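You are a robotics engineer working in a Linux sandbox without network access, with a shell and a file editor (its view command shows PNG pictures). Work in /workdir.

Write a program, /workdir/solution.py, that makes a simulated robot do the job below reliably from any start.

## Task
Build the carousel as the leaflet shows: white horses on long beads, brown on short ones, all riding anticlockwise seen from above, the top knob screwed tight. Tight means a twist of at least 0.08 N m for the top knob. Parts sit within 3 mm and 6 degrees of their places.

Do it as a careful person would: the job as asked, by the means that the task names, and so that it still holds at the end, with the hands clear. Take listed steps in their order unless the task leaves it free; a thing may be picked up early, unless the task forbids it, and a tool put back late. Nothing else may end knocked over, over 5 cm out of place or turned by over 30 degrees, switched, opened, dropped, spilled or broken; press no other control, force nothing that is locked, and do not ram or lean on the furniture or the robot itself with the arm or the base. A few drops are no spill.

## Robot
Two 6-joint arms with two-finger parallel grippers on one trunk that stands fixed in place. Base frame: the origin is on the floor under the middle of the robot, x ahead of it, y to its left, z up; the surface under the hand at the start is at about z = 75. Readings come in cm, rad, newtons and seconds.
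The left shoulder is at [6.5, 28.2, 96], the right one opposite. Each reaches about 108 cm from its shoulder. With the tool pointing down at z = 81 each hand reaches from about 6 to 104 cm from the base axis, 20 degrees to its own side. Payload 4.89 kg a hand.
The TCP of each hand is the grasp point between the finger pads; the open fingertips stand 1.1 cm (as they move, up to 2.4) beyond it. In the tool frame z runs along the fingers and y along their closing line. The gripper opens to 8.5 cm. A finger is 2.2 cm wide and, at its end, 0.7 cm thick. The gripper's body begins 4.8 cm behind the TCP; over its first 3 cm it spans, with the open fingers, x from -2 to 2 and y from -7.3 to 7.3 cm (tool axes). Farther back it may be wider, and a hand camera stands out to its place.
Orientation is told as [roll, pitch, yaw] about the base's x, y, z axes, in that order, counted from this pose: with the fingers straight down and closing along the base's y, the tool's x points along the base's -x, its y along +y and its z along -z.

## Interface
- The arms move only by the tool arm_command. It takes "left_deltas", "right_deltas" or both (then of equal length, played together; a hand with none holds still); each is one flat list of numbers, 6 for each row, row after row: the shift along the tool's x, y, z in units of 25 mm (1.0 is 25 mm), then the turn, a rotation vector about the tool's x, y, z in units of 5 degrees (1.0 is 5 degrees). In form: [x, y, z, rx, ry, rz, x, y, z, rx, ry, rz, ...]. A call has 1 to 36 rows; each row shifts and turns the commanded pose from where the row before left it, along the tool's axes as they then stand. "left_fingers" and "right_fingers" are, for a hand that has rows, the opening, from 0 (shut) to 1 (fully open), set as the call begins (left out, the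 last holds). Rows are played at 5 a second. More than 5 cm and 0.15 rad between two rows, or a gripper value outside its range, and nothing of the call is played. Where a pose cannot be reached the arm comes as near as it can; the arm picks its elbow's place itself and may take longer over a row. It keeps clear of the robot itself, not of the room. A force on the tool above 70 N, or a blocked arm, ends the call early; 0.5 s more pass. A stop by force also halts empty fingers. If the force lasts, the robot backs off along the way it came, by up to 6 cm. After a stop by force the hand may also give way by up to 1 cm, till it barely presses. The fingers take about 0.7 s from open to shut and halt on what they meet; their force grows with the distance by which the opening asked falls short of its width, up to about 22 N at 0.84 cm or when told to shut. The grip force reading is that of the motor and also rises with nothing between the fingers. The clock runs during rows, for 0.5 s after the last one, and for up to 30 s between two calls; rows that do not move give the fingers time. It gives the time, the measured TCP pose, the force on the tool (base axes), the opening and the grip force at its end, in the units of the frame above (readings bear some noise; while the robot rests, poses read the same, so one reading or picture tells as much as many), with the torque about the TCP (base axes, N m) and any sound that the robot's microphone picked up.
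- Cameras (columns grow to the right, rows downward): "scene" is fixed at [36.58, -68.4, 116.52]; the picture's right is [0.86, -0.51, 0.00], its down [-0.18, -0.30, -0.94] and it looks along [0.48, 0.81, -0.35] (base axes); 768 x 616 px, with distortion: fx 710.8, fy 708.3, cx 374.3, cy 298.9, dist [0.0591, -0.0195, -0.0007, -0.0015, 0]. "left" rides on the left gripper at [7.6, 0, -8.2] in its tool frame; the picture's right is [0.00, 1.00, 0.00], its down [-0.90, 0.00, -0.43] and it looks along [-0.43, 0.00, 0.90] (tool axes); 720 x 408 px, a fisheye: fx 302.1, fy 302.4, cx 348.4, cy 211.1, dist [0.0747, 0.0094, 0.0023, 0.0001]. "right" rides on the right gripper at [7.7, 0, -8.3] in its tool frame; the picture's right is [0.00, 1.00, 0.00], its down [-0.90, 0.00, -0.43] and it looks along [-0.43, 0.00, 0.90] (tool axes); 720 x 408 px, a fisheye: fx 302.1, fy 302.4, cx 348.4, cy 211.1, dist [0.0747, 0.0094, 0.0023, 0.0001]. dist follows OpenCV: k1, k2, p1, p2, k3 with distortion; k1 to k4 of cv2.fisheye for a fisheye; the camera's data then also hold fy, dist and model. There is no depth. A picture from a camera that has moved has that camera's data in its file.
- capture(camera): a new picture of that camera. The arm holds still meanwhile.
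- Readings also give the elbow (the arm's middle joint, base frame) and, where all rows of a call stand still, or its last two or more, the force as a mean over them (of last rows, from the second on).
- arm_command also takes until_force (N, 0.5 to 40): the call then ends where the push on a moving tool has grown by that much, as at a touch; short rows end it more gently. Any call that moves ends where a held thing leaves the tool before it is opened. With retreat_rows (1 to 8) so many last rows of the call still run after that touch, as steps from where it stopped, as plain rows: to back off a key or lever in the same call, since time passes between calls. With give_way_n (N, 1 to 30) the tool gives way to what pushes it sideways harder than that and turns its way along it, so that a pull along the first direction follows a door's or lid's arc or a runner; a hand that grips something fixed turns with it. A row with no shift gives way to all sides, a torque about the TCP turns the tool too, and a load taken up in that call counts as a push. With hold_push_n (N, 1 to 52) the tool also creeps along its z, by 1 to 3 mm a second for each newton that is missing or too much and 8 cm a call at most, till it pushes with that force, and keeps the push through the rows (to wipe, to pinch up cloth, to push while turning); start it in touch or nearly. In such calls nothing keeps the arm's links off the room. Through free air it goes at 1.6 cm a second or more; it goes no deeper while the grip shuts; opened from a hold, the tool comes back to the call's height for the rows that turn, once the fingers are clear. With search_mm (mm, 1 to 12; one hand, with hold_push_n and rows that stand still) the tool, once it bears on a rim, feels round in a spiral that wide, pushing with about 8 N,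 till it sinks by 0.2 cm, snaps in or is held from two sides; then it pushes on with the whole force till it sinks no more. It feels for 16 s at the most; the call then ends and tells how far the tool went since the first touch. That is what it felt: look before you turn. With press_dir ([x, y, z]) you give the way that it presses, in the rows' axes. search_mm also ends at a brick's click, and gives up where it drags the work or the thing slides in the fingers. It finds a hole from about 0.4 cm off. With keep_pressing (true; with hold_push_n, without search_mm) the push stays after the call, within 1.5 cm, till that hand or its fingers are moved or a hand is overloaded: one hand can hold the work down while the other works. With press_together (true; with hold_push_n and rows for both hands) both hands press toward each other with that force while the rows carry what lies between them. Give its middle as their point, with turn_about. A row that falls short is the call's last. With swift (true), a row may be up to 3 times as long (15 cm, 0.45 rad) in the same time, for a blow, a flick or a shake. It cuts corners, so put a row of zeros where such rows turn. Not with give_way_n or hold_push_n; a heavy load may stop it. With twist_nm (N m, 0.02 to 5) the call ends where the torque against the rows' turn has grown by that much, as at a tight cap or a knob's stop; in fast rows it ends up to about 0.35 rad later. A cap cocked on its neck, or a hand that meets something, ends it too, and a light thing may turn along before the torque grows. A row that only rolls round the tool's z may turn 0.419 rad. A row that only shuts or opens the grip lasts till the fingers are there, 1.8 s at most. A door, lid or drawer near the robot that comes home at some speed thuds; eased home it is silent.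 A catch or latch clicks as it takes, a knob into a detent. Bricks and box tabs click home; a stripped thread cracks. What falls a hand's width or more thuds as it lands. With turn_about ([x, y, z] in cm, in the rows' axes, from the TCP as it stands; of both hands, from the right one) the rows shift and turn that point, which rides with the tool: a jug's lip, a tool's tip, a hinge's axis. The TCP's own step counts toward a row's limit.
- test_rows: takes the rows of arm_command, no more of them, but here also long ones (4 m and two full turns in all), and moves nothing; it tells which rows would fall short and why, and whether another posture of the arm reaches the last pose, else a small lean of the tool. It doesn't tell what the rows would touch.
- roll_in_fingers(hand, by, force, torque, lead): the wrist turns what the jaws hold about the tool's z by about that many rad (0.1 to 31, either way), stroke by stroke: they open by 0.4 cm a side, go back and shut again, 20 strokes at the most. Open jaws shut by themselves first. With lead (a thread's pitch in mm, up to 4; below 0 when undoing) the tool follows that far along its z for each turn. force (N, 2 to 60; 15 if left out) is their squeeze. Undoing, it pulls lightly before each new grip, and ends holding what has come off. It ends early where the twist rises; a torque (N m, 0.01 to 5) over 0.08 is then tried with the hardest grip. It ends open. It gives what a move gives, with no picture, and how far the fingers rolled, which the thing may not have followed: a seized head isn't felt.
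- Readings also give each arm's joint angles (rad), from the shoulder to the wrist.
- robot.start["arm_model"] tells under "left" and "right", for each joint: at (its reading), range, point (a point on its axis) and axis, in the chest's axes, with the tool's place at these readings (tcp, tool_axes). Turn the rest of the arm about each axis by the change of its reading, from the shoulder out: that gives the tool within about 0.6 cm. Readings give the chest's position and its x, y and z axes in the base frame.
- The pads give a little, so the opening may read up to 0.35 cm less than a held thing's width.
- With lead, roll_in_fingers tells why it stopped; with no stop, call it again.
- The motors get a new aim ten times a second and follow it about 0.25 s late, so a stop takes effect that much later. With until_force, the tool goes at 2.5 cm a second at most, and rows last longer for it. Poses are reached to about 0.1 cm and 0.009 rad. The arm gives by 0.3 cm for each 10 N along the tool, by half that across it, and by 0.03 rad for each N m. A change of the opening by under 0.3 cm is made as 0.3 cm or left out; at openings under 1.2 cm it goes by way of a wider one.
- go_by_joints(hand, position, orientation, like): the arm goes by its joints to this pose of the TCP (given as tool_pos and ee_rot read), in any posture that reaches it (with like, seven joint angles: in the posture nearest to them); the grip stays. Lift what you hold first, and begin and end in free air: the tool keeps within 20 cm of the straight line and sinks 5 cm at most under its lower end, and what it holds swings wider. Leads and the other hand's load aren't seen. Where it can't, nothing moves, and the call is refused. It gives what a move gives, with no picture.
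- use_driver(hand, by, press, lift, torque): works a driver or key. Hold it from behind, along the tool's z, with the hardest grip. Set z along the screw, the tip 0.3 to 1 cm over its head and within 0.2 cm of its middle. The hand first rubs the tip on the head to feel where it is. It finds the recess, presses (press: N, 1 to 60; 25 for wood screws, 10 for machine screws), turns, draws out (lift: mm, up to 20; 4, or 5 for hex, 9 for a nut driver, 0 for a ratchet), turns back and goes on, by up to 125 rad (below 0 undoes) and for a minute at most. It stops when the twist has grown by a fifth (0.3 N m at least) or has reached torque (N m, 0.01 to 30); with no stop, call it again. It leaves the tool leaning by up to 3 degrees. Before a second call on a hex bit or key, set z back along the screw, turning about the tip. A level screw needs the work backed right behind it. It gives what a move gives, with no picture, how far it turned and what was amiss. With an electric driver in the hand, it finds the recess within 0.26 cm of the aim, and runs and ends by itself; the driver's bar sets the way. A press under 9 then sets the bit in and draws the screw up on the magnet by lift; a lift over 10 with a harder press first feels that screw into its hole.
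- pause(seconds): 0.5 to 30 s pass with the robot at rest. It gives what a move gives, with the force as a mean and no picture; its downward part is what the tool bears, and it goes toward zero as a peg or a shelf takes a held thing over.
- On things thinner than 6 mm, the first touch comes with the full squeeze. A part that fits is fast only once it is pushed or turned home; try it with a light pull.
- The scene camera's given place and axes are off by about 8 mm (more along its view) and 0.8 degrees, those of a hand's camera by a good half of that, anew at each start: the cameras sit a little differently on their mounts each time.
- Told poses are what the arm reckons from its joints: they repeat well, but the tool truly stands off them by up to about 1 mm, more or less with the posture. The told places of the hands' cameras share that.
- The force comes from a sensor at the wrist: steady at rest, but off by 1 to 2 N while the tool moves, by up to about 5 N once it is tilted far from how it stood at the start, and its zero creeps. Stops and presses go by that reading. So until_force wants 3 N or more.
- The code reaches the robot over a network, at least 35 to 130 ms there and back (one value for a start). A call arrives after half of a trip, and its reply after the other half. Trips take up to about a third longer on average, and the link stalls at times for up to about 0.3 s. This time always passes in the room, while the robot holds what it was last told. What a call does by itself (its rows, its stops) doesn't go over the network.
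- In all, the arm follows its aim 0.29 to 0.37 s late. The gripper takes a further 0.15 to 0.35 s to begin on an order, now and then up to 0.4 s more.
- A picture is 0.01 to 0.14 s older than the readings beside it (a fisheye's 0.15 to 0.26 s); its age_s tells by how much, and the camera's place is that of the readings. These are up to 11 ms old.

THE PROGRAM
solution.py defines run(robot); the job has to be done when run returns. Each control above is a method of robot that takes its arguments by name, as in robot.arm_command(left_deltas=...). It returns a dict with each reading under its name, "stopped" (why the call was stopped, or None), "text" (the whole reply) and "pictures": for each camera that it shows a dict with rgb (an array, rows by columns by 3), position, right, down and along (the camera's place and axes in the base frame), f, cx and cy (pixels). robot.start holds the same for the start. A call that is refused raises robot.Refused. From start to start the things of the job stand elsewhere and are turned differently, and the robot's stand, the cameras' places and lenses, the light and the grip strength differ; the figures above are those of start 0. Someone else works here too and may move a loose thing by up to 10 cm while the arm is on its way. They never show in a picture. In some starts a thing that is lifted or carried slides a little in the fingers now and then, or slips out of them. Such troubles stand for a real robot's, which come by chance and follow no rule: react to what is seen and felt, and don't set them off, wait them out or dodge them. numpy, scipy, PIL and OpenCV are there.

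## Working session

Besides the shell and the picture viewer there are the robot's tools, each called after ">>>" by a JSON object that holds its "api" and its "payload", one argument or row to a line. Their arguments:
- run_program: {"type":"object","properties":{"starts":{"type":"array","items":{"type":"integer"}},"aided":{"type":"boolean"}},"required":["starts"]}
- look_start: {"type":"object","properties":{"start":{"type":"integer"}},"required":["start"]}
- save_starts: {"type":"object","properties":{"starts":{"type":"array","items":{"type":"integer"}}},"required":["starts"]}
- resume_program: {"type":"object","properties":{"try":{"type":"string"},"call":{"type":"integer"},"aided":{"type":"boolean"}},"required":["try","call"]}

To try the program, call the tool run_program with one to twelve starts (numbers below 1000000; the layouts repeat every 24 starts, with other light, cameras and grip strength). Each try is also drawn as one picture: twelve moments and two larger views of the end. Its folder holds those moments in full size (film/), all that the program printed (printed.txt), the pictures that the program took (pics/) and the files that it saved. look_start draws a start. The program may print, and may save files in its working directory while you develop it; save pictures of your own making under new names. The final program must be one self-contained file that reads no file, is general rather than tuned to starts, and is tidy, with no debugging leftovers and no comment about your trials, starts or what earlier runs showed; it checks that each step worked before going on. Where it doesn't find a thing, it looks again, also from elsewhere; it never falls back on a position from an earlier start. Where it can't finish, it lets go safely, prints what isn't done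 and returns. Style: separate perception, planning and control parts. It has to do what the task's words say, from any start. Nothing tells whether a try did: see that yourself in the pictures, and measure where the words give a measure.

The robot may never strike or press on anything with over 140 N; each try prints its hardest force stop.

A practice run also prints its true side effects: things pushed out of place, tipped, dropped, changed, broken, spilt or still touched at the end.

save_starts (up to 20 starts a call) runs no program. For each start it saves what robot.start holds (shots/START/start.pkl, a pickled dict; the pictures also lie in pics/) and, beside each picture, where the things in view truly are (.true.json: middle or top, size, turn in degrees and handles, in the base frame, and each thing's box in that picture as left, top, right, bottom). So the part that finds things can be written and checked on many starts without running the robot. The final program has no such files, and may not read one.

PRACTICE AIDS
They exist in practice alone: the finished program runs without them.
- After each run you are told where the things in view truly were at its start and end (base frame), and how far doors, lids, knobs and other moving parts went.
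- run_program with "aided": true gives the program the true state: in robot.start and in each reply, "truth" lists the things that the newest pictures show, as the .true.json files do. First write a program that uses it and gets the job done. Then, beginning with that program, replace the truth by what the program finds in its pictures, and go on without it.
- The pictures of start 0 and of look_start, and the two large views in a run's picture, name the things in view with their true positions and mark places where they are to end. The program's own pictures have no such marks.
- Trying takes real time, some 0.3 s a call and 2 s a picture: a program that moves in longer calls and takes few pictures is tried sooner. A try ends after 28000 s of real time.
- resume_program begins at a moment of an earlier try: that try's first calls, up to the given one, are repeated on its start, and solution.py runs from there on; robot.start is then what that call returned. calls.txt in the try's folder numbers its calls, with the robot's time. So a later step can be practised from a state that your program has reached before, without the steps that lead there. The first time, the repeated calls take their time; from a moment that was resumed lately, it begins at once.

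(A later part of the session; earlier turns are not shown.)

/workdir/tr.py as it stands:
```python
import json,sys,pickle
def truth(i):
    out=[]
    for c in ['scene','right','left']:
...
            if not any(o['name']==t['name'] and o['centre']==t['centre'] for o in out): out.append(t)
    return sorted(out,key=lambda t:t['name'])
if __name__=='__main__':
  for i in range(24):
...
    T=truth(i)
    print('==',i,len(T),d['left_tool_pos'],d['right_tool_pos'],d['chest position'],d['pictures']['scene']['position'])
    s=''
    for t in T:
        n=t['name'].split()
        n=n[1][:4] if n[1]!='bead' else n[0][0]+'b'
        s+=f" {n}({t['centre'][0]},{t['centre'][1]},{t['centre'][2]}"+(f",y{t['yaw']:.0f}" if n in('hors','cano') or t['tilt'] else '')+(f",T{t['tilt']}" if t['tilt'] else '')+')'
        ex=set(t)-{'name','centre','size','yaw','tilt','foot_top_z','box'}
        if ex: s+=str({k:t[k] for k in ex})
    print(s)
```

```bash
cd /workdir && cat src/20_kit.py src/30_camera.py
```

```text
# =============================================================================
# THE KIT: shapes of the parts and of the board that they come on
# =============================================================================

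TABLE_TOP, BOARD_TOP = 75.0, 75.9
BOARD_LOW, BOARD_HIGH = np.array([-24.0, -40.0]), np.array([10.0, 40.0])
DECK_SEAT, CANOPY_SEAT, KNOB_REST, SPINDLE_TOP = 2.2, 12.8, 17.9, 18.2
SOCKET_RING, SOCKET_FLOOR, SOCKET_TOP, HORSE_BELLY = 5.2, 0.8, 2.2, 1.5
SOCKETS = about(UP, np.radians([0, 90, 180, 270]))[:, :, 0] * SOCKET_RING


class Solid:
    """An anticlockwise profile, swept round z as (r, z) or, given a thickness, drawn out along y as (x, z)."""
    CELL = 0.02

    def __init__(self, colour, profile, thickness=None, at=(0, 0, 0)):
        self.colour, self.thickness, self.at = colour, thickness, np.array(at, float)
        self.profile = np.array(profile, float)
        self.corner, self.far_corner = self.profile.min(0) - self.CELL, self.profile.max(0) + self.CELL
        mask = np.zeros(((self.far_corner - self.corner) / self.CELL).astype(int)[::-1] + 2, np.uint8)
        cv2.fillPoly(mask, [np.round((self.profile - self.corner) / self.CELL).astype(np.int32)], 1)
        self.field = (ndimage.distance_transform_edt(1 - mask) - ndimage.distance_transform_edt(mask)).T * self.CELL
        (x0, z0), (x1, z1) = self.profile.min(0), self.profile.max(0)
        self.low = self.at + ((x0, -thickness / 2, z0) if thickness else (-x1, -x1, z0))
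        self.high = self.at + ((x1, thickness / 2, z1) if thickness else (x1, x1, z1))

    def distance(self, points):
        x, y, z = np.moveaxis(points - self.at, -1, 0)
        flat = np.stack([x if self.thickness else np.hypot(x, y), z], -1)
        inner = np.clip(flat, self.corner, self.far_corner)
        cell = ((inner - self.corner) / self.CELL + 0.5).astype(int)
        depth = self.field[cell[..., 0], cell[..., 1]]
        beside = np.abs(y) - self.thickness / 2 if self.thickness else np.full(x.shape, -np.inf)
        outside = ((flat - inner) ** 2).sum(-1) + np.maximum(depth, 0) ** 2 + np.maximum(beside, 0) ** 2
        return np.sqrt(outside) + np.minimum(np.maximum(depth, beside), 0)

    def edges(self, eye, spacing):
        """Points where an outline may lie as seen from eye, with tangents and outward normals: (n, 3, 3)."""
        found = []
        lifted = np.insert(self.profile, 1, 0.0, axis=1)
        runs = np.roll(lifted, -1, 0) - lifted
        normals = unit(np.cross((0, 1, 0), runs))
        sideways = np.array([0.0, 1.0, 0.0])
        for start, run, normal, before in zip(lifted, runs, normals, np.roll(normals, 1, 0)):
            count = int(np.ceil(np.linalg.norm(run) / spacing))
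            line = start + run * (np.arange(count)[:, None] + 0.5) / count
            convex = before @ run < 0
            if self.thickness:
                found += [(p + side * self.thickness / 2, run, normal + side) for side in (sideways, -sideways) for p in line]
                ys = np.linspace(-0.35, 0.35, 1 + int(self.thickness / spacing)) * self.thickness
                found += [(start + y * sideways, sideways, normal + before) for y in ys if convex]
                continue
            if convex and start[0] > 0:
                turns = about(UP, np.linspace(0, 2 * np.pi, int(np.clip(6.3 * start[0] / spacing, 14, 90)), endpoint=False))
                found += list(np.array([start, sideways, normal + before]) @ turns.transpose(0, 2, 1))
            view = eye - self.at
            grazing = (normal @ start - normal[2] * view[2]) / (normal[0] * np.hypot(*view[:2]) + 1e-9)
            if normal[0] > 0.1 and abs(run[2]) > 0.25 and abs(grazing) < 1:
                for turn in about(UP, bearing(view) + np.arccos(grazing) * np.array([1, -1])):
                    found += [np.array([p, run, normal]) @ turn.T for p in line]
        found = np.array(found)
        found[:, 0] += self.at
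        return found


def tube(colour, bore, radius, bottom, top, chamfer=0.0, at=(0, 0, 0)):
    rim = [(radius, bottom), (radius, top)]
    if chamfer:
        rim = [(radius - chamfer, bottom), (radius, bottom + chamfer), (radius, top - chamfer), (radius - chamfer, top)]
    return Solid(colour, [(bore, bottom), *rim, (bore, top)], at=at)


def horse(colour):
    rear = [(-2.2, 0), (-1.5, 0), (-1.2, 1.5), (-0.45, 1.5), (-0.45, 3.3), (-1.7, 3.45), (-2.3, 3.3)]
    front = [(0.45, 1.5), (1.2, 1.5), (1.4, 0), (2.1, 0), (2.2, 3.0), (2.4, 4.0), (3.2, 3.9), (3.2, 4.4),
             (2.3, 5.2), (2.0, 5.6), (1.6, 5.3), (1.4, 4.0), (0.8, 3.3), (0.45, 3.3)]
    flank = [(-0.6, 1.5), (0.6, 1.5), (0.6, 3.3), (-0.6, 3.3)]
    tail = [(-2.9, 1.3), (-2.4, 2.3), (-2.2, 3.25), (-2.65, 3.2), (-2.95, 2.1)]
    return ([Solid(colour, rear, 1.5), Solid(colour, front, 1.5)]
            + [Solid(colour, plate, 0.3, (0, y, 0)) for plate in (flank, tail) for y in (-0.6, 0.6)])


@dataclass
class Pinch:
    """A way to hold a part: the point between the pads and the part's width there."""
    centre: tuple
    width: float
    closing: tuple = None       # None: any line across a round part
    floor: float = 0.0          # the pads stay above this height on the part
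    depth: float = 1.0          # from the fingertips to the centre
    cost: float = 0.0


@dataclass(eq=False)
class Kind:
    """A shape with z along its hole and the origin at its foot."""
    name: str
    solids: list
    pinches: list = field(default_factory=list)
    count: int = 1

    def __post_init__(self):
        self.low, self.high = np.min([s.low for s in self.solids], 0), np.max([s.high for s in self.solids], 0)
        self.middle, self.height = (self.low + self.high) / 2, self.high[2]
        self.radius = np.linalg.norm(self.high - self.middle)
        self.colour, self.round = self.solids[0].colour, not self.solids[0].thickness

    def distance(self, points):
        return np.min([solid.distance(points) for solid in self.solids], 0)


HORSE_PINCHES = [Pinch((-0.35, 0, 1.1), 5.1, closing=(1, 0, 0), depth=0.1), Pinch((0, 0, 2.4), 1.5, closing=(0, 1, 0))]
BASE = Kind("base", [tube("blue", 0, 6.0, 0, 2.0), tube("wood", 0, 0.5, 2.0, 17.1), tube("steel", 0, 0.3, 17.0, SPINDLE_TOP, 0.1)])
DECK = Kind("deck", [tube("yellow", 0.56, 7.5, 0, SOCKET_FLOOR), tube("yellow", 0.56, 1.6, 0.5, 3.4)]
            + [tube("wood", 0.44, 0.9, SOCKET_FLOOR, SOCKET_TOP, at=at) for at in SOCKETS],
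            [Pinch((0, 0, 2.4), 3.2, floor=0.9)])
COLUMN = Kind("column", [tube("teal", 0.58, 1.35, 0, 8.4)], [Pinch((0, 0, 4.2), 2.7), Pinch((0, 0, 6.8), 2.7)])
POLE = Kind("pole", [tube("gold", 0, 0.4, 0, 10.6, 0.08)], count=4,
            pinches=[Pinch((0, 0, 5.0), 0.8), Pinch((0, 0, 7.0), 0.8, cost=0.3), Pinch((0, 0, 9.2), 0.8, cost=0.8)])
LONG_BEAD = Kind("long bead", [tube("red", 0.5, 0.9, 0, 3.0, 0.1)], [Pinch((0, 0, 1.8), 1.8)], count=2)
SHORT_BEAD = Kind("short bead", [tube("purple", 0.5, 0.9, 0, 1.4, 0.1)], [Pinch((0, 0, 0.9), 1.8)], count=2)
WHITE_HORSE = Kind("white horse", horse("white"), HORSE_PINCHES, count=2)
BROWN_HORSE = Kind("brown horse", horse("brown"), HORSE_PINCHES, count=2)
CANOPY = Kind("canopy", [Solid("striped", [(1.4, 1.2), (7.5, 1.2), (7.5, 0), (7.7, 0), (7.7, 1.3), (1.4, 2.85)]),
                         tube("wood", 0.56, 1.4, 1.2, 4.35)], [Pinch((0, 0, 3.7), 2.8, floor=2.8)])
KNOB = Kind("knob", [Solid("gold", [(0, 0), (0.9, 0), (0.9, 1.0), (1.4, 1.5), (1.4, 2.5), (0.15, 3.8), (0, 3.8)])],
            [Pinch((0, 0, 2.0), 2.8)])
LOOSE_KINDS = [DECK, CANOPY, COLUMN, POLE, WHITE_HORSE, BROWN_HORSE, KNOB, LONG_BEAD, SHORT_BEAD]

HOLDER = Kind("pole holder", [tube("wood", 0.44, 1.05, 0, 1.8)])
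STOP = Kind("stop", [tube("wood", 0, 0.6, 0, 1.3)])
PEG = Kind("peg", [tube("wood", 0, 0.4, 0, 0.9)])
RAILS = Kind("rails", [Solid("wood", [(x, 0), (x + 0.6, 0), (x + 0.6, 0.6), (x, 0.6)], 4.5) for x in (-1.4, 0.8)])
LEAFLET = Kind("leaflet", [Solid("white", [(0, -1), (13, -1), (13, 27), (11, 27)], 50)])
FIXTURES = ([(HOLDER, -11, y) for y in (10, 15, 20, 25)] + [(PEG, -11, y) for y in (31, -10, -15, -20, -25)]
            + [(STOP, x, y) for x in (-4.8, 4.8) for y in (-4.8, 4.8)]
            + [(RAILS, x, y) for x in (-3.1, 5.0) for y in (-13, 13)] + [(LEAFLET, 16, 0)])


@dataclass(eq=False)
class Thing:
    kind: Kind
    pose: np.ndarray
    loose: bool = True

    @property
    def middle(self):
        return apply(self.pose, [self.kind.middle])[0]

    @property
    def upright(self):
        return self.pose[2, 2] > 0.9

    def distance(self, points):
        return self.kind.distance(apply(inverse(self.pose), points))


class World:
    """What is known of the table: the board's place and every thing's pose."""

    def __init__(self, base):
        self.board, self.base = base, Thing(BASE, base, loose=False)
        self.things = [self.base] + [Thing(kind, base @ frame((x, y, 0)), loose=False) for kind, x, y in FIXTURES]

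    @property
    def centre(self):
        return origin(self.base.pose)

    def of(self, kind, loose=True):
        return [t for t in self.things if t.kind is kind and t.loose == loose]

    def off_board(self, points):
        """Signed level distance of points from the board's outline."""
        local = apply(inverse(self.board), points)[..., :2]
        return np.maximum(BOARD_LOW - local, local - BOARD_HIGH).max(-1)

    def ground(self, points):
        return np.where(self.off_board(points) < 0, BOARD_TOP, TABLE_TOP)
# =============================================================================
# PERCEPTION: pictures, the camera's mount and colours
# =============================================================================

LENS_RADIUS = 365
WORK_AREA = np.stack(np.meshgrid(np.arange(64, 97, 0.7), np.arange(-36, 37, 0.7), [BOARD_TOP]), -1).reshape(-1, 3)


class View:
    """A picture of a hand's fisheye camera, with the pose of the hand that took it."""

    def __init__(self, picture, tool, opening, mount=np.eye(4)):
        self.rgb, self.tool, self.opening = np.asarray(picture["rgb"]), tool, opening
        self.focal, self.centre = np.array([picture["f"], picture["fy"]]), np.array([picture["cx"], picture["cy"]])
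        self.lens = np.r_[1.0, picture["dist"][:4]]
        axes = Rotation.from_matrix(np.stack([picture["right"], picture["down"], picture["along"]], 1))
        self.told = frame(picture["position"], axes.as_matrix())
        self.camera = self.told @ mount
        self.gripper = gripper_balls(opening)
        self.gripper = self.gripper[self.gripper[:, 0] < 2.5]

    @property
    def eye(self):
        return origin(self.camera)

    def bent(self, angle):
        return angle * np.polynomial.polynomial.polyval(angle ** 2, self.lens)

    def project(self, points):
        local = (points - self.eye) @ self.camera[:3, :3]
        across = np.hypot(local[..., 0], local[..., 1]) + 1e-9
        scale = self.bent(np.arctan2(across, local[..., 2])) / across
        return self.centre + self.focal * local[..., :2] * scale[..., None]

    def local_rays(self, pixels):
        flat = (pixels - self.centre) / self.focal
        angles = np.linspace(0, 1.6, 2000)
        angle = np.interp(np.linalg.norm(flat, axis=-1), self.bent(angles), angles)[..., None]
        return np.concatenate([unit(flat) * np.sin(angle), np.cos(angle)], -1)

    def in_frame(self, pixels):
        inside = ((pixels > 1) & (pixels < np.array(self.rgb.shape[1::-1]) - 2)).all(-1)
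        return inside & (np.linalg.norm(pixels - self.centre, axis=-1) < LENS_RADIUS)

    def behind_fingers(self, points):
        """Which of the points (n, 3) the hand hides."""
        centres = apply(self.tool, self.gripper[:, :3]) - self.eye
        reach = np.linalg.norm(points - self.eye, axis=1)[:, None]
        along = np.minimum(unit(points - self.eye) @ centres.T, reach)
        gaps = (centres ** 2).sum(1) - 2 * along * (unit(points - self.eye) @ centres.T) + along ** 2
        return (gaps < self.gripper[:, 3] ** 2).any(1)

    def clear(self):
        """Mask of the pixels that show the room and not the hand or the lens's rim."""
        pixels = np.stack(np.meshgrid(np.arange(self.rgb.shape[1]), np.arange(self.rgb.shape[0])), -1)
        mask = self.in_frame(pixels).astype(np.uint8)
        centres = apply(self.tool, self.gripper[:, :3])
        sizes = 1.15 * self.focal[0] * self.gripper[:, 3] / np.linalg.norm(centres - self.eye, axis=1)
        for (u, v), size in zip(np.clip(self.project(centres), -2000, 2000), sizes):
            cv2.circle(mask, (int(u), int(v)), int(size + 1), 0, -1)
        return mask

    def sample(self, image, points):
        """Values of an image at the nearest pixels of points, and which of them are in clear view."""
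        pixels = np.clip(self.project(points) + 0.5, 0, np.array(self.rgb.shape[1::-1]) - 1).astype(int)
        return image[pixels[..., 1], pixels[..., 0]], self.clear[pixels[..., 1], pixels[..., 0]] > 0

    def tints(self):
        """Brightness, red-green and blue-yellow of each pixel, as log ratios to the board's colour."""
        logs = np.log(cv2.GaussianBlur(self.rgb.astype(np.float32), (0, 0), 0.8) + 12)
        tints = logs @ np.array([[1 / 3, 1, -0.5], [1 / 3, -1, -0.5], [1 / 3, 0, 1]], np.float32)
        values, seen = self.sample(tints, WORK_AREA)
        values = values[seen] if seen.sum() > 50 else tints[self.clear > 0]
        trials = values[::len(values) // 200 + 1]
        near = (np.abs(trials[:, None] - values[None, ::4]) < (0.25, 0.05, 0.05)).all(2)
        greyness = np.exp(-np.maximum(0, -0.25 - trials[:, 2]) * 5 - np.maximum(0, -0.1 - trials[:, 1]) * 20)
        return tints - np.median(values[::4][near[np.argmax(near.sum(1) * greyness)]], axis=0)


def find_mount(views):
    """How a camera truly sits against its told pose, from features matched between its pictures."""
    features = []
    for view in views:
        grey = cv2.createCLAHE(2.0, (6, 4)).apply(cv2.cvtColor(view.rgb, cv2.COLOR_RGB2GRAY))
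        sift = cv2.SIFT_create(1500, contrastThreshold=0.02, enable_precise_upscale=True)
        points, marks = sift.detectAndCompute(grey, cv2.erode(view.clear, np.ones((25, 25), np.uint8)))
        features.append((view.local_rays(np.array([p.pt for p in points])), np.sqrt(marks / marks.sum(1, keepdims=True))))
    pairs, rays = [], []
    for i, j in itertools.combinations(range(len(views)), 2):
        likeness = features[i][1] @ features[j][1].T
        best, ranked = likeness.argmax(1), np.sort(likeness, 1)
        good = (likeness.argmax(0)[best] == np.arange(len(best))) & (1 - ranked[:, -1] < 0.7 * (1 - ranked[:, -2]))
        pairs += [(i, j)] * good.sum()
        rays += list(zip(features[i][0][good], features[j][0][best[good]]))
    pairs, rays, told = np.array(pairs), np.array(rays), np.array([view.told for view in views])

    def mount(x):
        return frame(x[:3], rotation_of(x[3:]))

    def misses(x):
        cameras = (told @ mount(x))[pairs]
        lines = np.einsum("nkij,nkj->nki", cameras[..., :3, :3], rays)
        normals = np.cross((origin(cameras[:, 1]) - origin(cameras[:, 0]))[:, None], lines)
        return views[0].focal[0] * (normals[:, 0] * lines[:, 1]).sum(1) / np.sqrt((normals ** 2).sum((1, 2)))

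    x, usual = np.zeros(6), np.repeat([1.0, 0.02], 3)
    for scale, cut in ((3, 15), (1, 4), (0.4, 2)):
        kept = np.abs(misses(x)) < cut
        x = least_squares(lambda x: np.r_[misses(x)[kept], 0.4 * x / usual], x, loss="cauchy", f_scale=scale, x_scale=usual).x
    return mount(x)
```

```bash
cd /workdir && cat src/50_planning.py src/60_control.py build.py
```

```text
# =============================================================================
# PLANNING: clearance, grasps and routes
# =============================================================================

PAD_GAP = 0.22
AZIMUTHS = np.radians(np.arange(-180, 180, 10))
TILTS = np.radians([-45, -40, -30, -15, 0, 15, 30, 38, 45, 50, 55])


def load_balls(kind, in_hand):
    """Balls, in the tool's frame, that fill a held part."""
    step = 0.8 if kind.high[0] < 4 else 1.3
    spans = [np.linspace(low + 0.3, high - 0.3, 2 + int((high - low - 0.6) / step)) for low, high in zip(kind.low, kind.high)]
    grid = np.stack(np.meshgrid(*spans), -1).reshape(-1, 3)
    depth = kind.distance(grid)
    shell = grid[(depth < 0.1) & (depth > -step)]
    return np.c_[apply(in_hand, shell), np.full(len(shell), 0.45)]


def clearances(world, side, tools, balls, skip=()):
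    """Room between the arm and the ground and each thing, (poses, things + 1); negative if out of reach."""
    joints, slack = joints_for(side, tools)
    things = [t for t in world.things if t not in skip]
    room = np.full((len(tools), len(things) + 1), -9.0)
    able = slack > 0
    if not able.any():
        return room
    points, radii = [apply(tools[able], balls[:, :3])], [balls[:, 3]]
    for (start, end, radius), count in zip(arm_chain(side, joints[able])[1], (2, 10, 6, 5)):
        points.append(np.linspace(start, end, count, axis=1))
        radii.append(np.full(count, radius + 0.8))
    points, radii = np.concatenate(points, 1), np.concatenate(radii)
    ground = np.where(world.off_board(points) < radii, BOARD_TOP, TABLE_TOP)
    columns = [(points[..., 2] - ground - radii).min(1)]
    x, y, z = np.moveaxis(points, -1, 0).astype(np.float32, order="C")
    for thing in things:
        half = np.abs(thing.pose[:3, :3]) @ (thing.kind.high - thing.kind.middle)
        (mx, my, mz), (hx, hy, hz) = thing.middle.astype(np.float32), (half[:, None] + radii + 1.5).astype(np.float32)
        rows, cols = np.nonzero((z < mz + hz) & (np.abs(y - my) < hy) & (np.abs(x - mx) < hx))
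        columns.append(np.full(len(points), 1.5))
        np.minimum.at(columns[-1], rows, thing.distance(points[rows, cols]) - radii[cols])
    room[able] = np.stack(columns, 1)
    return room


def crowding(world, side, tools, balls, skip=(), offsets=((0, 0, 0),)):
    """Cost of tool poses, each swept through offsets: infinite if one touches a thing or is out of reach."""
    offsets = np.broadcast_to(offsets, (len(tools),) + np.shape(offsets)[-2:])
    swept = shifted(tools[:, None], offsets)
    joints, slack = joints_for(side, swept)
    slack, strain = slack.min(1), 0.6 * (joints[:, 0, 4] - np.pi / 2) ** 2 + 2 * np.maximum(0, 0.8 - joints[..., 2].min(1))
    cost, live = np.full(len(tools), np.inf), np.nonzero(slack > 0)[0]
    room = np.full((len(tools), len([t for t in world.things if t not in skip]) + 1), 9.0)
    for index in range(offsets.shape[1]):
        room[live] = np.minimum(room[live], clearances(world, side, swept[live, index], balls, skip))
        live = live[room[live].min(1) > 0]
    cost[live] = np.exp(-room[live] / 0.35).sum(1) + np.exp(-slack[live] / 0.04) + strain[live]
    return cost


def way_out(world, side, tools, opening):
    """For open fingers round a part: the cheapest straight way in and out, as cost and offset."""
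    along = axis(tools, 2)
    level = unit(along * (1, 1, 0))
    ways = np.stack([unit(UP - along) * 4.5, -along * 4.5, UP * 4.5 + 0 * along, unit(0.25 * UP - level) * 4.5])
    balls = gripper_balls(opening)
    costs, live = np.full(ways.shape[:2], np.inf), np.isfinite(crowding(world, side, tools, balls))
    for index, way in enumerate(ways):
        offsets = way[live, None] * np.linspace(0, 1, 6)[:, None]
        costs[index, live] = crowding(world, side, tools[live], balls, offsets=offsets) + 0.05 * index
    return costs.min(0), ways[costs.argmin(0), np.arange(len(tools))]


@dataclass
class Grasp:
    side: str
    pinch: Pinch
    tool: np.ndarray
    opening: float
    way: np.ndarray
    cost: float


def pinch_poses(world, thing, pinch):
    """Tool poses that take this pinch, with the pads clear of the ground now and once the part stands."""
    rotation, centre = thing.pose[:3, :3], apply(thing.pose, [pinch.centre])[0]
    if pinch.closing is None and thing.upright:
        lines = [about(UP, azimuth)[:, 1] for azimuth in AZIMUTHS]
    else:
        line = unit(np.cross(UP, rotation[:, 2])) if pinch.closing is None else rotation @ pinch.closing
        lines = [line, -line] if abs(line[2]) < 0.4 else []
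    tools = []
    tip = fingertip(pinch.width)
    for line, tilt in itertools.product(lines, TILTS):
        level = tool_rotation(bearing(line) + np.pi / 2, tilt)
        aim = swing_between(level[:, 1], line * np.sign(line @ level[:, 1])) @ level
        corners = centre + np.array([(x, 0, pinch.depth) for x in (-PAD_HALF, PAD_HALF)]) @ aim.T
        shift = np.zeros(3)
        if not thing.upright and aim[:, 2] @ rotation[:, 2] < -0.5:
            shift += rotation[:, 2] * max(0.0, 0.1 + pinch.floor - apply(inverse(thing.pose), corners)[:, 2].min())
        floor = world.ground(centre[None])[0] if not thing.upright else thing.pose[2, 3] + pinch.floor
        sag = abs(line[2]) * (pinch.width / 2 + 1.5)
        shift += UP * max(0.0, floor + PAD_GAP + sag - (corners + shift)[:, 2].min())
        tools.append(frame(centre + shift - (tip - pinch.depth) * aim[:, 2], aim))
    return np.array(tools).reshape(-1, 4, 4)


def find_grasps(world, thing, wanted=None):
    """All free grasps of a thing; wanted(tool poses in the part's frame) may narrow them down."""
    grasps = []
    for pinch in thing.kind.pinches:
        tools = pinch_poses(world, thing, pinch)
        if wanted:
            tools = tools[wanted(inverse(thing.pose) @ tools, pinch)]
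        for side in SIDES:
            left = tools[joints_for(side, shifted(tools, 4 * UP))[1] > 0]
            for spare, penalty in ((1.5, 0.0), (0.8, 1.0)):
                costs, ways = way_out(world, side, left, pinch.width + spare)
                free = np.isfinite(costs)
                grasps += [Grasp(side, pinch, tool, pinch.width + spare, way, cost + penalty + pinch.cost)
                           for tool, way, cost in zip(left[free], ways[free], costs[free])]
                left = left[~free]
    return sorted(grasps, key=lambda grasp: grasp.cost)


@dataclass
class Drop:
    """Where a held part goes: the tool's pose there, the height it comes down from, the way out."""
    tool: np.ndarray
    part: np.ndarray
    rise: float
    opening: float
    way: np.ndarray
    cost: float


def find_drops(world, side, thing, in_hand, width, seats, rise, costs=0.0):
    """The free ways to lower a held part from rise above onto one of the seats, and to let go of it."""
    tools = seats @ inverse(in_hand)
    column = np.linspace(0, rise, 2 + int(rise / 1.2))[:, None] * UP
    costs = costs + crowding(world, side, tools, gripper_balls(width), skip=[thing], offsets=column)
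    drops, before = [], thing.pose
    for index in np.argsort(costs)[:6]:
        thing.pose = seats[index]
        for spare, penalty in ((1.4, 0.0), (0.7, 1.0)) if np.isfinite(costs[index]) else ():
            cost, way = way_out(world, side, tools[index:index + 1], width + spare)
            if np.isfinite(cost[0]):
                drops.append(Drop(tools[index], seats[index], rise, width + spare, way[0], costs[index] + cost[0] + penalty))
                break
    thing.pose = before
    return sorted(drops, key=lambda drop: drop.cost)


def raised(side, tool, height, back):
    """The tool lifted to a height and drawn toward its shoulder, or None if the arm can't."""
    inward = unit((SHOULDER * (1, SIDES[side], 1) - origin(tool)) * (1, 1, 0))
    goal = shifted(tool, UP * max(0.0, height - tool[2, 3]) + back * inward)
    return goal if joints_for(side, goal)[1] > 0 else None


def refined(start, poses, step=1.0):
    return np.concatenate([straight(a, b, step, 0.05) for a, b in zip([start, *poses], poses)])


def find_route(world, side, start, goal, balls, skip=()):
    """Poses from start to goal: straight if there is room, else up, across and down."""
    ends = clearances(world, side, np.array([start, goal]), balls, skip)

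    def is_free(first, poses, margin):
        if not len(poses):
            return True
        fine = refined(first, poses)
        gaps = np.linalg.norm(origin(fine)[:, None] - np.array([origin(start), origin(goal)]), axis=2)
        needed = np.minimum(margin, (np.minimum(ends, margin) - 0.15 + 0.03 * gaps[..., None]).min(1))
        return (clearances(world, side, fine, balls, skip) > np.maximum(needed, -1.0)).all()

    for margin in (1.2, 0.3):
        for height, back in [(0, 0)] + [(h, b) for b in (0, 8, 16, 26) for h in (88, 93, 98, 104, 111)]:
            legs = []
            for end in (start, goal):
                tops = [raised(side, end, height, b) for b in (0, back)]
                ways = [straight(end, top) for top in tops if top is not None]
                legs.append(next((way for way in ways if is_free(end, way, margin)), None))
            if legs[0] is None or legs[1] is None:
                continue
            across = swinging(side, legs[0][-1], legs[1][-1])
            if is_free(legs[0][-1], across, margin):
                poses = np.concatenate([legs[0], across, legs[1][-2::-1], [goal]])
                moved = np.abs(np.diff(np.concatenate([[start], poses]), axis=0)).max((1, 2)) > 1e-6
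                return poses[moved] if moved.any() else poses[-1:]
    return None
# =============================================================================
# CONTROL: one arm's moves
# =============================================================================

class Trouble(Exception):
    """A step did not go as planned."""


class Hand:
    """Drives one arm and keeps the pose and the opening that it was last told."""

    def __init__(self, robot, side):
        self.robot, self.side, self.reading = robot, side, robot.start
        self.aim, self.opening = self.pose, self.width

    def read(self, name):
        return self.reading[f"{self.side}_{name}"]

    @property
    def pose(self):
        return frame(self.read("tool_pos"), Rotation.from_euler("xyz", self.read("ee_rot")).as_matrix() @ TOOL_DOWN)

    @property
    def width(self):
        return self.read("grip_width")

    def follow(self, poses, opening=None, **options):
        """Play the poses as rows; tells why the arm stopped early, or None."""
        poses = np.concatenate([[self.aim], poses])
        steps = inverse(poses[:-1]) @ poses[1:]
        rows = np.c_[origin(steps) / 2.5, np.degrees(rotation_vector(steps[:, :3, :3])) / 5]
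        if opening is not None:
            self.opening = opening
            options[f"{self.side}_fingers"] = float(np.clip(opening / FULL_OPENING, 0, 1))
        for first in range(0, len(rows), 36):
            self.reading = self.robot.arm_command(**{f"{self.side}_deltas": rows[first:first + 36].ravel().tolist()}, **options)
            if self.reading["stopped"]:
                break
        strayed = np.linalg.norm(origin(self.pose) - origin(poses[-1])) > 0.5
        self.aim = self.pose if self.reading["stopped"] or strayed or "hold_push_n" in options else poses[-1]
        return self.reading["stopped"]

    def move(self, goal, step=3.0, **options):
        return self.follow(straight(self.aim, goal, step), **options)

    def set_opening(self, opening):
        self.follow([self.aim] * 2, opening)

    def rest(self, seconds=0.5):
        self.reading = self.robot.pause(seconds=seconds)
import glob,sys
files=sorted(glob.glob('/workdir/src/[0-9]*.py'))
def text(upto='99',extra=()):
    return '\n\n\n'.join(open(f).read().strip('\n') for f in [f for f in files if f.split('/')[-1][:2]<=upto]+list(extra))+'\n'
if __name__=='__main__':
    upto=sys.argv[1] if len(sys.argv)>1 else '99'
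    open('/workdir/solution.py','w').write(text(upto,sys.argv[2:]))
    open('/workdir/dev/lib.py','w').write(text())
```

```bash
cd /workdir && cat dev/aid.py dev/e5lib.py dev/fake.py dev/data.py dev/mont.py dev/tr.py
```

```text
import builtins, pickle, time
np.set_printoptions(precision=2,suppress=True,linewidth=170)
def log(*a):
    with open('log.txt','a') as f: builtins.print(*a,file=f)
NAMES={'carousel deck':DECK,'carousel horse':WHITE_HORSE,'carousel pole':POLE,'centre column':COLUMN,'long bead':LONG_BEAD,'short bead':SHORT_BEAD,'striped canopy':CANOPY,'top knob':KNOB}
def true_things(T):
    if isinstance(T,dict): T=T['things']
    out=[]
    for t in T:
        k=NAMES.get(t['name'])
        if k is None: continue
        R=about(UP,np.radians(t['yaw']+45.*(k is DECK)))
        if t['tilt']>45: R=R@about((1,0,0) if not k.round else (0,1,0),np.pi/2)
        th=Thing(k,frame(np.array(t['centre'])-R@k.middle,R)); th.t=t
        if t['tilt']<3 and abs(th.pose[2,3]-t['foot_top_z'][0])<.12: th.pose[2,3]=t['foot_top_z'][0]
        if not any(o.kind is k and np.linalg.norm(o.middle-th.middle)<.5 for o in out): out.append(th)
    return out
def true_world(T,base=None):
    th=true_things(T)
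    if base is None:
        p=[t.middle for t in th if t.kind is POLE]; base=(p[0][0]+11,max(q[1] for q in p)-25)
    w=World(frame((base[0],base[1],BOARD_TOP))); w.things+=th
    return w
def show(h,tag=''):
    L=h.reading; x=[l for l in L['text'].split('\n') if not l.startswith(('left','right','clock','chest','truth','stopped')) and l.strip()]
    log(tag,h.side[0],'t',L['clock'],h.read('tool_pos'),'err',origin(h.pose)-origin(h.aim),'F',h.read('force'),h.read('torque'),'w',h.width,(L['stopped'] or '')[:90],' | '.join(x)[:300])
def snap(h,name,cam=None,names=(),near=None):
    cam=cam or h.side
    h.rest(); r=h.robot.capture(camera=cam); d=dict(r['pictures'][cam]); d['cam']=cam; L=h.reading
    d['tool']={s:(L[s+'_tool_pos'],L[s+'_ee_rot'],L[s+'_grip_width'],L[s+'_joint angles']) for s in SIDES}
    d['truth']=T=r.get('truth') or []; pickle.dump(d,open(name+'.pkl','wb'))
    if isinstance(T,dict): T=T['things']
    show(h,name)
    for t in T:
        if any(n in t['name'] for n in names) and (near is None or np.linalg.norm((np.array(t['centre'])-near)[:2])<7): log('   T',t['name'],t['centre'],t['yaw'],t['tilt'],t['foot_top_z'])
    return T
def spun(position,z=None):
    return frame(position,about(UP,AZIMUTHS))
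def angles(tool):
    y=tool[:3,1]; az=bearing(np.cross(y,UP))+np.pi; a=np.array([np.cos(az),np.sin(az),0])
    if tool[:3,0]@a*np.abs(tool[2,2])<0: az+=np.pi; a=-a
    return int(round(np.degrees(wrap(az)))),int(round(np.degrees(np.arctan2(tool[:3,2]@a,-tool[2,2]))))
def plan_pair(w,thing,seats,rise,wanted=None,sides=SIDES):
    best=None; seen={}
    for g in find_grasps(w,thing,wanted):
        if g.side not in sides: continue
        ih=inverse(g.tool)@thing.pose
        key=(g.side,id(g.pinch),round(ih[2,2],2),round(ih[0,2],2)) if thing.kind.round else id(g)
        if key not in seen: seen[key]=find_drops(w,g.side,thing,ih,g.pinch.width,seats,rise)
        for d in seen[key]:
            rot=d.tool@inverse(g.tool)
            q=np.abs(joints_for(g.side,d.tool)[0]-joints_for(g.side,g.tool)[0]).max()
            c=g.cost+d.cost+0.2*q
            if best is None or c<best[0]: best=(c,g,d)
    return best
PARK={s:frame((52,34*g,108),tool_rotation(-0.5*g,0.5)) for s,g in SIDES.items()}
def tilt_of(ih): return np.degrees(np.arctan2(ih[...,2,0],-ih[...,2,2]))
def on_top(lo=25,hi=56): return lambda ih,p:(tilt_of(ih)>lo)&(tilt_of(ih)<hi)
def go(w,h,goal,opening=None,load=None,skip=()):
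    balls=gripper_balls(max(opening or 0,h.width))
    if load is not None: balls=np.vstack([balls,load])
    P=find_route(w,h.side,h.aim,goal,balls,skip)
    if P is None: raise Trouble('no route')
    h.follow(P,opening); show(h,'go')
def nearest(T,kind,p):
    return min([t for t in true_things(T) if t.kind is kind],key=lambda t:np.linalg.norm(t.middle-p))
def pick(w,H,th,g,tag):
    h=H[g.side]; o=H['left' if g.side=='right' else 'right']
    if np.linalg.norm(origin(o.aim)-origin(PARK[o.side]))>3: go(w,o,PARK[o.side])
    log('== pick',tag,g.side,angles(g.tool),g.pinch,g.opening,g.way)
    go(w,h,shifted(g.tool,g.way),g.opening); nm=[th.t['name']]
    snap(h,tag+'_pre',names=nm,near=th.middle)
    h.move(g.tool,1.5); h.set_opening(0); show(h,'closed'); h.move(shifted(g.tool,UP*2.6),1)
    snap(h,tag+'_held',names=nm,near=th.middle)
    return h,inverse(g.tool)@th.pose
def insert(w,h,th,ih,d,tag,enter,release=True):
    nm=[th.t['name']]
    go(w,h,shifted(d.tool,UP*d.rise),load=load_balls(th.kind,ih),skip=[th])
    T=snap(h,tag+'_hov',names=nm,near=origin(d.part))
    t=nearest(T,th.kind,origin(h.aim)); e=(origin(d.part)-origin(t.pose))*(1,1,0); log('  off',e)
    if np.linalg.norm(e)>.06: h.move(shifted(h.aim,e)); T=snap(h,tag+'_hov2',names=nm,near=origin(d.part))
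    z=h.aim[2,3]; st=h.move(shifted(h.aim,-UP*enter),.5,until_force=4); show(h,'enter')
    if st and h.pose[2,3]>z-enter+.4:
        h.follow([h.aim]*3,hold_push_n=6,search_mm=3,press_dir=(h.aim[:3,:3].T@-UP).tolist()); show(h,'search')
        snap(h,tag+'_srch',names=nm,near=origin(d.part))
    h.move(shifted(h.aim,UP*(d.tool[2,3]-.7-h.aim[2,3])),1,until_force=6); show(h,'down'); log('  depth vs plan',h.pose[2,3]-d.tool[2,3])
    snap(h,tag+'_seat',names=nm,near=origin(d.part))
    th.pose=d.part; th.loose=False
    if release: let_go(w,h,th,d,tag)
def let_go(w,h,th,d,tag):
    h.set_opening(d.opening); h.move(shifted(h.aim,h.aim[:3,:3]@d.tool[:3,:3].T@d.way),1.5)
    T=snap(h,tag+'_out',names=[th.t['name'],'deck'],near=origin(d.part)); th.pose=nearest(T,th.kind,th.middle).pose
def transfer(w,H,th,seats,rise,enter,tag,wanted,release=True):
    r=plan_pair(w,th,seats,rise,wanted)
    if r is None: raise Trouble('no plan '+tag)
    h,ih=pick(w,H,th,r[1],tag); log('  drop',angles(r[2].tool),r[2].way); insert(w,h,th,ih,r[2],tag,enter,release); return h,r[2]
def begin(robot,base):
    H={s:Hand(robot,s) for s in SIDES}; T=[]
    for c in ('scene','left','right'):
        t=robot.capture(camera=c)['truth']; T+=t['things'] if isinstance(t,dict) else t
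    w=true_world(T,base)
    for t in w.things:
        if t.loose and np.linalg.norm((t.middle-w.centre)[:2])<6: t.loose=False
    return w,H
"""kinematic stand-in for a dry run"""
import sys,pickle,json; sys.path[:0]=['/workdir/dev','/workdir']
import numpy as np
from tr import truth
import solution as S
class Fake:
    def __init__(s,i):
        s.start=pickle.load(open(f'/workdir/shots/{i}/start.pkl','rb')); s.r=dict(s.start); s.r['text']=''; s.r['stopped']=None; s.T=truth(i)
        s.P={h:S.Hand(s,h).pose for h in S.SIDES}
    def arm_command(s,**k):
        for h in S.SIDES:
            for r in np.reshape(k.get(h+'_deltas',[]),(-1,6)):
                assert np.linalg.norm(r[:3])*2.5<=5 and np.radians(np.linalg.norm(r[3:])*5)<=.15,r
                s.P[h]=s.P[h]@S.frame(r[:3]*2.5,S.rotation_of(np.radians(r[3:]*5)))
            s.r[h+'_tool_pos']=list(s.P[h][:3,3]); s.r[h+'_ee_rot']=list(S.Rotation.from_matrix(s.P[h][:3,:3]@S.TOOL_DOWN).as_euler('xyz'))
            if h+'_fingers' in k: s.r[h+'_grip_width']=max(1,k[h+'_fingers']*8.5)
        return dict(s.r)
    def pause(s,**k): return dict(s.r)
    def capture(s,camera): return dict(pictures=s.start['pictures'],truth=s.T)
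if __name__=='__main__':
    import os; f=Fake(int(sys.argv[1])); os.makedirs('/tmp/dry',exist_ok=True); os.chdir('/tmp/dry'); os.system('rm -f log.txt')
    import tr; S.nearest=lambda T,k,p:S.Thing(k,S.frame(p-k.middle))
    S.run(f)
import sys,os,pickle,time,glob; sys.path[:0]=['/workdir/dev','/workdir']
from lib import *
import lib
exec(open('/workdir/dev/aid.py').read())
from tr import truth
def load(run,name,mount=np.eye(4)):
    p=pickle.load(open(f'/workdir/runs/{run}/{name}.pkl','rb')); t=p['tool'][p['cam']]
    v=View(p,frame(t[0],Rotation.from_euler('xyz',t[1]).as_matrix()@TOOL_DOWN),t[2],mount); v.cam=p['cam']; v.truth=p.get('truth'); v.name=run+'/'+name
    return v
def survey(run,names={'left':[f'L{i}' for i in range(7)],'right':[f'R{i}' for i in range(7)]}):
    f=f'/workdir/runs/{run}/mount.pkl'
    if not os.path.exists(f): pickle.dump({s:find_mount([load(run,n) for n in names[s]]) for s in SIDES},open(f,'wb'))
    m=pickle.load(open(f,'rb'))
    return [load(run,n,m[s]) for s in SIDES for n in names[s]],m
def loadm(run,name,m):
    v=load(run,name); v.camera=v.told@m[v.cam]; return v
def full_truth(s,V):
    w=true_world(truth(s%24))
    for t in w.things:
        if t.kind is WHITE_HORSE:
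            vals=[v.sample(v.tints[...,0],apply(t.pose,[(1.7,0,3.2),(-1.6,0,2.8)])) for v in V]
            if np.median(np.concatenate([a[b] for a,b in vals]))<0: t.kind=BROWN_HORSE
    return w
def labelled(v,w,n=400,rng=np.random.default_rng(0)):
    """ray-cast labels for random pixels near things"""
    out=[]
    for t in w.things:
        if t.kind in (LEAFLET,PEG) or (t.loose and not t.upright) or getattr(t,'t',{}).get('tilt',0)>4: continue
        pts=apply(t.pose,rng.uniform(t.kind.low-1,t.kind.high+1,(n,3)))
        val,ok=v.sample(v.tints,pts); pts=pts[ok]; val=val[ok]
        if len(pts)<10: continue
        d=unit(pts-v.eye); ts=np.arange(2,np.linalg.norm(pts-v.eye,axis=1).max()+6,.12); P=v.eye+d[:,None]*ts[:,None]
        first=np.full(len(pts),1e9); lab=np.array(['?']*len(pts),'U8'); close=np.zeros(len(pts),int); deep=np.zeros(len(pts),bool)
        for o in w.things:
            m=np.linalg.norm(P-o.middle,axis=2)<o.kind.radius+.5
            if not m.any(): continue
            L=apply(inverse(o.pose),P[m]); cols={}
            for s in o.kind.solids:
                D=np.full(m.shape,9.); D[m]=s.distance(L); cols[s.colour]=np.minimum(cols.get(s.colour,9),D)
            for c,D in cols.items():
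                close+=D.min(1)<(.3 if o.upright and o.kind is not LEAFLET else 2.5); hit=np.where((D<0).any(1),(D<0).argmax(1),1e9); b=hit<first
                first[b]=hit[b]; lab[b]=(c if o.kind not in(KNOB,) else 'knob') if o.upright and o.kind is not LEAFLET else '?'; deep[b]=D.min(1)[b]<-.17
        g=v.eye+d*((75.5-v.eye[2])/d[:,2])[:,None]; off=w.off_board(g); loc=g-w.centre
        lab[(close==0)&(off<-.7)]='board'; lab[(close==0)&(off>.9)&(g[:,0]>w.centre[0]-26)&(d[:,2]<0)]='table'
        lab[(lab=='board')&(loc[:,0]<-20.5)&(abs(loc[:,1])<8)]='label'
        k=(lab!='?')&(deep|(close==0))
        out+=list(zip(lab[k],val[k]))
    return out
import sys,pickle,numpy as np,cv2
d,cols,sc=sys.argv[1],int(sys.argv[2]),float(sys.argv[3]); ims=[]
for n in sys.argv[4:]:
    fl=n.endswith('~'); n=n.rstrip('~')
    im=pickle.load(open(f'{d}/{n}.pkl','rb'))['rgb'][:,:,::-1]
    ims.append(cv2.resize(im[::-1,::-1] if fl else im,(int(720*sc),int(408*sc)),interpolation=cv2.INTER_CUBIC))
while len(ims)%cols: ims.append(ims[0]*0)
cv2.imwrite('/workdir/v/a.png',np.vstack([np.hstack(ims[i:i+cols]) for i in range(0,len(ims),cols)]))cat: dev/tr.py: No such file or directory
```

```bash
cd /workdir && cat tr.py dev/e5.py dev/e6.py dev/e7.py dev/e8.py dev/e9.py; ls runs runs/006_start0 runs/007_start0 runs/008_start0 runs/005_start0; python dev/mont.py runs/004_start7 3 0.8 L0 L1 L2 L3 L4 L5 L6 R0 R1 R2 R3 R6
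```

```text
import json,sys,pickle
def truth(i):
    out=[]
    for c in ['scene','right','left']:
        for t in json.load(open(f'/workdir/shots/{i}/pics/000_{c}.true.json'))['things']:
            if not any(o['name']==t['name'] and o['centre']==t['centre'] for o in out): out.append(t)
    return sorted(out,key=lambda t:t['name'])
if __name__=='__main__':
  for i in range(24):
    d=pickle.load(open(f'/workdir/shots/{i}/start.pkl','rb'))
    T=truth(i)
    print('==',i,len(T),d['left_tool_pos'],d['right_tool_pos'],d['chest position'],d['pictures']['scene']['position'])
    s=''
    for t in T:
        n=t['name'].split()
        n=n[1][:4] if n[1]!='bead' else n[0][0]+'b'
        s+=f" {n}({t['centre'][0]},{t['centre'][1]},{t['centre'][2]}"+(f",y{t['yaw']:.0f}" if n in('hors','cano') or t['tilt'] else '')+(f",T{t['tilt']}" if t['tilt'] else '')+')'
        ex=set(t)-{'name','centre','size','yaw','tilt','foot_top_z','box'}
        if ex: s+=str({k:t[k] for k in ex})
    print(s)
def run(robot):
    w,H=begin(robot,(85,4.5)); B=w.centre
    transfer(w,H,w.of(DECK)[0],spun(B+2*UP),16.8,2,'deck',on_top(44))
    transfer(w,H,w.of(COLUMN)[0],spun(B+5.4*UP),13.4,2,'col',on_top(36))
    h=H['left']; go(w,h,frame(B+(-8,0,10),tool_rotation(-.5,.8))); snap(h,'look0',names=['deck','column'])
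    go(w,h,frame(B+(-10,3,4),tool_rotation(.3,-.0)@np.eye(3))) if False else None
    snap(h,'look_s','scene')
def socket(w,deg,z): return w.centre+5.2*np.array([np.cos(np.radians(deg)),np.sin(np.radians(deg)),0])+UP*z
def deck_yaw(T): return [t['yaw'] for t in (T['things'] if isinstance(T,dict) else T) if 'deck' in t['name']][0]
def front(T,near=180): return near+(deck_yaw(T)+45-near+45)%90-45
def run(robot):
    w,H=begin(robot,(85,4.5)); B=w.centre
    H['left'].move(shifted(H['left'].aim,(-15,12,8))); H['right'].move(shifted(H['right'].aim,(-8,-12,8)))
    a=166
    pole=min(w.of(POLE),key=lambda t:t.middle[1])
    h,d=transfer(w,H,pole,spun(socket(w,a,3.0)),2.2,1.5,'pole',on_top(28),release=False)
    for i in range(3):
        h.follow(circling(h.aim,B,np.radians(10))); h.rest(); show(h,'drag')
    T=snap(h,'drag1',names=['deck','pole'],near=B)
    let_go(w,h,pole,d,'pole'); T=snap(h,'p_s','scene',['deck','pole'],B); a=front(T); log('front',a)
    pole.pose=nearest(T,POLE,B).pose
    bead=min(w.of(SHORT_BEAD),key=lambda t:t.middle[0])
    transfer(w,H,bead,spun(origin(pole.pose)*(1,1,0)+UP*80.1),10.1,2,'bead',on_top(36))
    T=snap(h,'b_s','scene',['deck','pole','bead'],B)
def socket(w,deg,z): return w.centre+5.2*np.array([np.cos(np.radians(deg)),np.sin(np.radians(deg)),0])+UP*z
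def run(robot):
    w,H=begin(robot,(85,4.5)); B=w.centre
    pole=[t for t in w.things if t.kind is POLE and not t.loose][0]
    a=bearing(origin(pole.pose)-B); P=origin(pole.pose)*(1,1,0)+UP*80.2
    seats=frame(P,about(UP,np.array([a+np.pi/2,a-np.pi/2])))
    best=None
    for hs in w.of(WHITE_HORSE):
        r=plan_pair(w,hs,seats,8.5,lambda ih,p:on_top(36)(ih,p)&(p.closing[0]==1))
        log('horse',hs.middle,r and r[0])
        if r and (best is None or r[0]<best[0]): best=(r[0],hs)
    if best:
        h,d=transfer(w,H,best[1],seats,8.5,2,'horse',lambda ih,p:on_top(36)(ih,p)&(p.closing[0]==1))
        snap(h,'h_s','scene',['deck','pole','horse'],B)
    cn=w.of(CANOPY)[0]
    h,d=transfer(w,H,cn,spun(B+12.8*UP),6.3,2,'can',on_top(28))
    o=H['left' if h.side=='right' else 'right']
    snap(h,'c_s','scene',['deck','pole','canopy'],B)
    go(w,o,frame(B+(-16,8*SIDES[o.side],6),tool_rotation(-.45*SIDES[o.side],-.8))@np.eye(4)) if False else None
    kn=w.of(KNOB)[0]; r=plan_pair(w,kn,spun(B+17.6*UP),2,on_top(28,40))
    h,ih=pick(w,H,kn,r[1],'knob'); d=r[2]; log(angles(d.tool))
    go(w,h,shifted(d.tool,UP*1.5),load=load_balls(KNOB,ih),skip=[kn]); snap(h,'knob_hov',names=['knob'])
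    h.move(shifted(h.aim,-UP*2.5),.25,until_force=3); show(h,'touch'); snap(h,'knob_seat',names=['knob','canopy'])
def run(robot):
    h=Hand(robot,'left') if 'left_tool_pos' in robot.start else None
    B=np.array([85,4.5,75.9]); z=h.pose[2,3]-2.9
    def tool(az,z): return frame(B*(1,1,0)+UP*(z+2.9),tool_rotation(np.radians(az+180),np.radians(-30)))
    a0,a1=55,-80
    h.set_opening(4.3); h.move(tool(a1,z))
    for a in range(a1,a0,27): 
        h.rest(1); show(h,'free %d'%a); h.move(tool(a+27,z))
    for i in range(24):
        h.set_opening(0); z0=h.pose[2,3]; t0=h.read('torque')[2]
        P=circling(h.aim,B,np.radians(a1-a0),.1)
        st=h.follow(P,hold_push_n=3,press_dir=(h.aim[:3,:3].T@-UP).tolist(),twist_nm=.3); log('t0',t0,angles(h.pose),'dz %.2f'%(h.pose[2,3]-z0)); show(h,'stroke')
        if st: break
        z+=h.pose[2,3]-z0
        h.set_opening(4.3); h.move(tool(a1,z)); h.follow(circling(h.aim,B,np.radians(a0-a1),.14))
    snap(h,'k1',names=['knob','canopy'])
    for i in range(8):
        h.follow(circling(h.aim,B,np.radians(-5),.03)); h.rest(1); show(h,'more')
    snap(h,'k2',names=['knob','canopy'])
    h.set_opening(4.3); h.move(shifted(h.aim,UP*4)); snap(h,'k3',names=['knob','canopy'])
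def run(robot):
    h=Hand(robot,'left')
    B=np.array([85,4.35,75.9]); z=93.2
    def tool(az,z): return frame(B*(1,1,0)+UP*(z+2.9),tool_rotation(np.radians(az+180),np.radians(-30)))
    h.follow(swinging('left',h.aim,tool(-20,z+4))); 
    for a in (-20,-10,0,10,20):
        h.move(tool(a,z+4)); h.rest(1); show(h,'free %d'%a)
    h.move(tool(20,z),1); h.rest(1); show(h,'free'); h.set_opening(0); h.rest(1); show(h,'closed')
    D=(h.aim[:3,:3].T@-UP).tolist()
    h.follow([h.aim]*5,hold_push_n=15,press_dir=D); h.rest(1); show(h,'pressed')
    for i in range(12):
        h.follow(np.concatenate([circling(h.aim,B,np.radians(-3),.03)]),hold_push_n=15,press_dir=D); show(h,' '); h.rest(1); show(h,'more %s'%(angles(h.pose),))
        if i%4==3: snap(h,'k%d'%i,names=['knob','canopy'])
    h.set_opening(4.3); h.rest(1); show(h,'open'); h.set_opening(0); h.rest(1); show(h,'closed')
    h.follow([h.aim]*5,hold_push_n=15,press_dir=D); h.rest(1); show(h,'pressed')
    for i in range(8):
        h.follow(np.concatenate([circling(h.aim,B,np.radians(3),.03)]),hold_push_n=15,press_dir=D); h.rest(1); show(h,'undo %s'%(angles(h.pose),))
    snap(h,'k20',names=['knob','canopy'])
    h.set_opening(4.3); h.move(shifted(h.aim,UP*4))
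runs:
003_start0
004_start0
004_start11
004_start14
004_start20
004_start22
004_start7
005_start0
006_start0
007_start0
008_start0
009_start0
010_start0
011_start0

runs/005_start0:
B0.pkl
G0.pkl
G1.pkl
G2.pkl
G3.pkl
G4.pkl
G5.pkl
G6.pkl
G7.pkl
G8.pkl
H0.pkl
H1.pkl
H2.pkl
H3.pkl
H4.pkl
K0.pkl
L0.pkl
L1.pkl
L2.pkl
L3.pkl
L4.pkl
L5.pkl
L6.pkl
R0.pkl
R1.pkl
R2.pkl
R3.pkl
R4.pkl
R5.pkl
R6.pkl
S0.pkl
S1.pkl
calls.txt
film
film.png
log.txt
mount.pkl
pics
printed.txt
solution.py

runs/006_start0:
calls.txt
col_held.pkl
col_hov.pkl
col_hov2.pkl
col_out.pkl
col_pre.pkl
col_seat.pkl
deck_held.pkl
deck_hov.pkl
deck_hov2.pkl
deck_out.pkl
deck_pre.pkl
deck_seat.pkl
film
film.png
log.txt
look0.pkl
look_s.pkl
pics
printed.txt
solution.py

runs/007_start0:
b_s.pkl
bead_held.pkl
bead_hov.pkl
bead_hov2.pkl
bead_out.pkl
bead_pre.pkl
bead_seat.pkl
calls.txt
drag1.pkl
film
film.png
log.txt
p_s.pkl
pics
pole_held.pkl
pole_hov.pkl
pole_hov2.pkl
pole_out.pkl
pole_pre.pkl
pole_seat.pkl
printed.txt
solution.py

runs/008_start0:
c_s.pkl
calls.txt
can_held.pkl
can_hov.pkl
can_hov2.pkl
can_out.pkl
can_pre.pkl
can_seat.pkl
film
film.png
h_s.pkl
horse_held.pkl
horse_hov.pkl
horse_hov2.pkl
horse_out.pkl
horse_pre.pkl
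horse_seat.pkl
horse_srch.pkl
knob_held.pkl
knob_hov.pkl
knob_pre.pkl
knob_seat.pkl
log.txt
pics
printed.txt
solution.py
```

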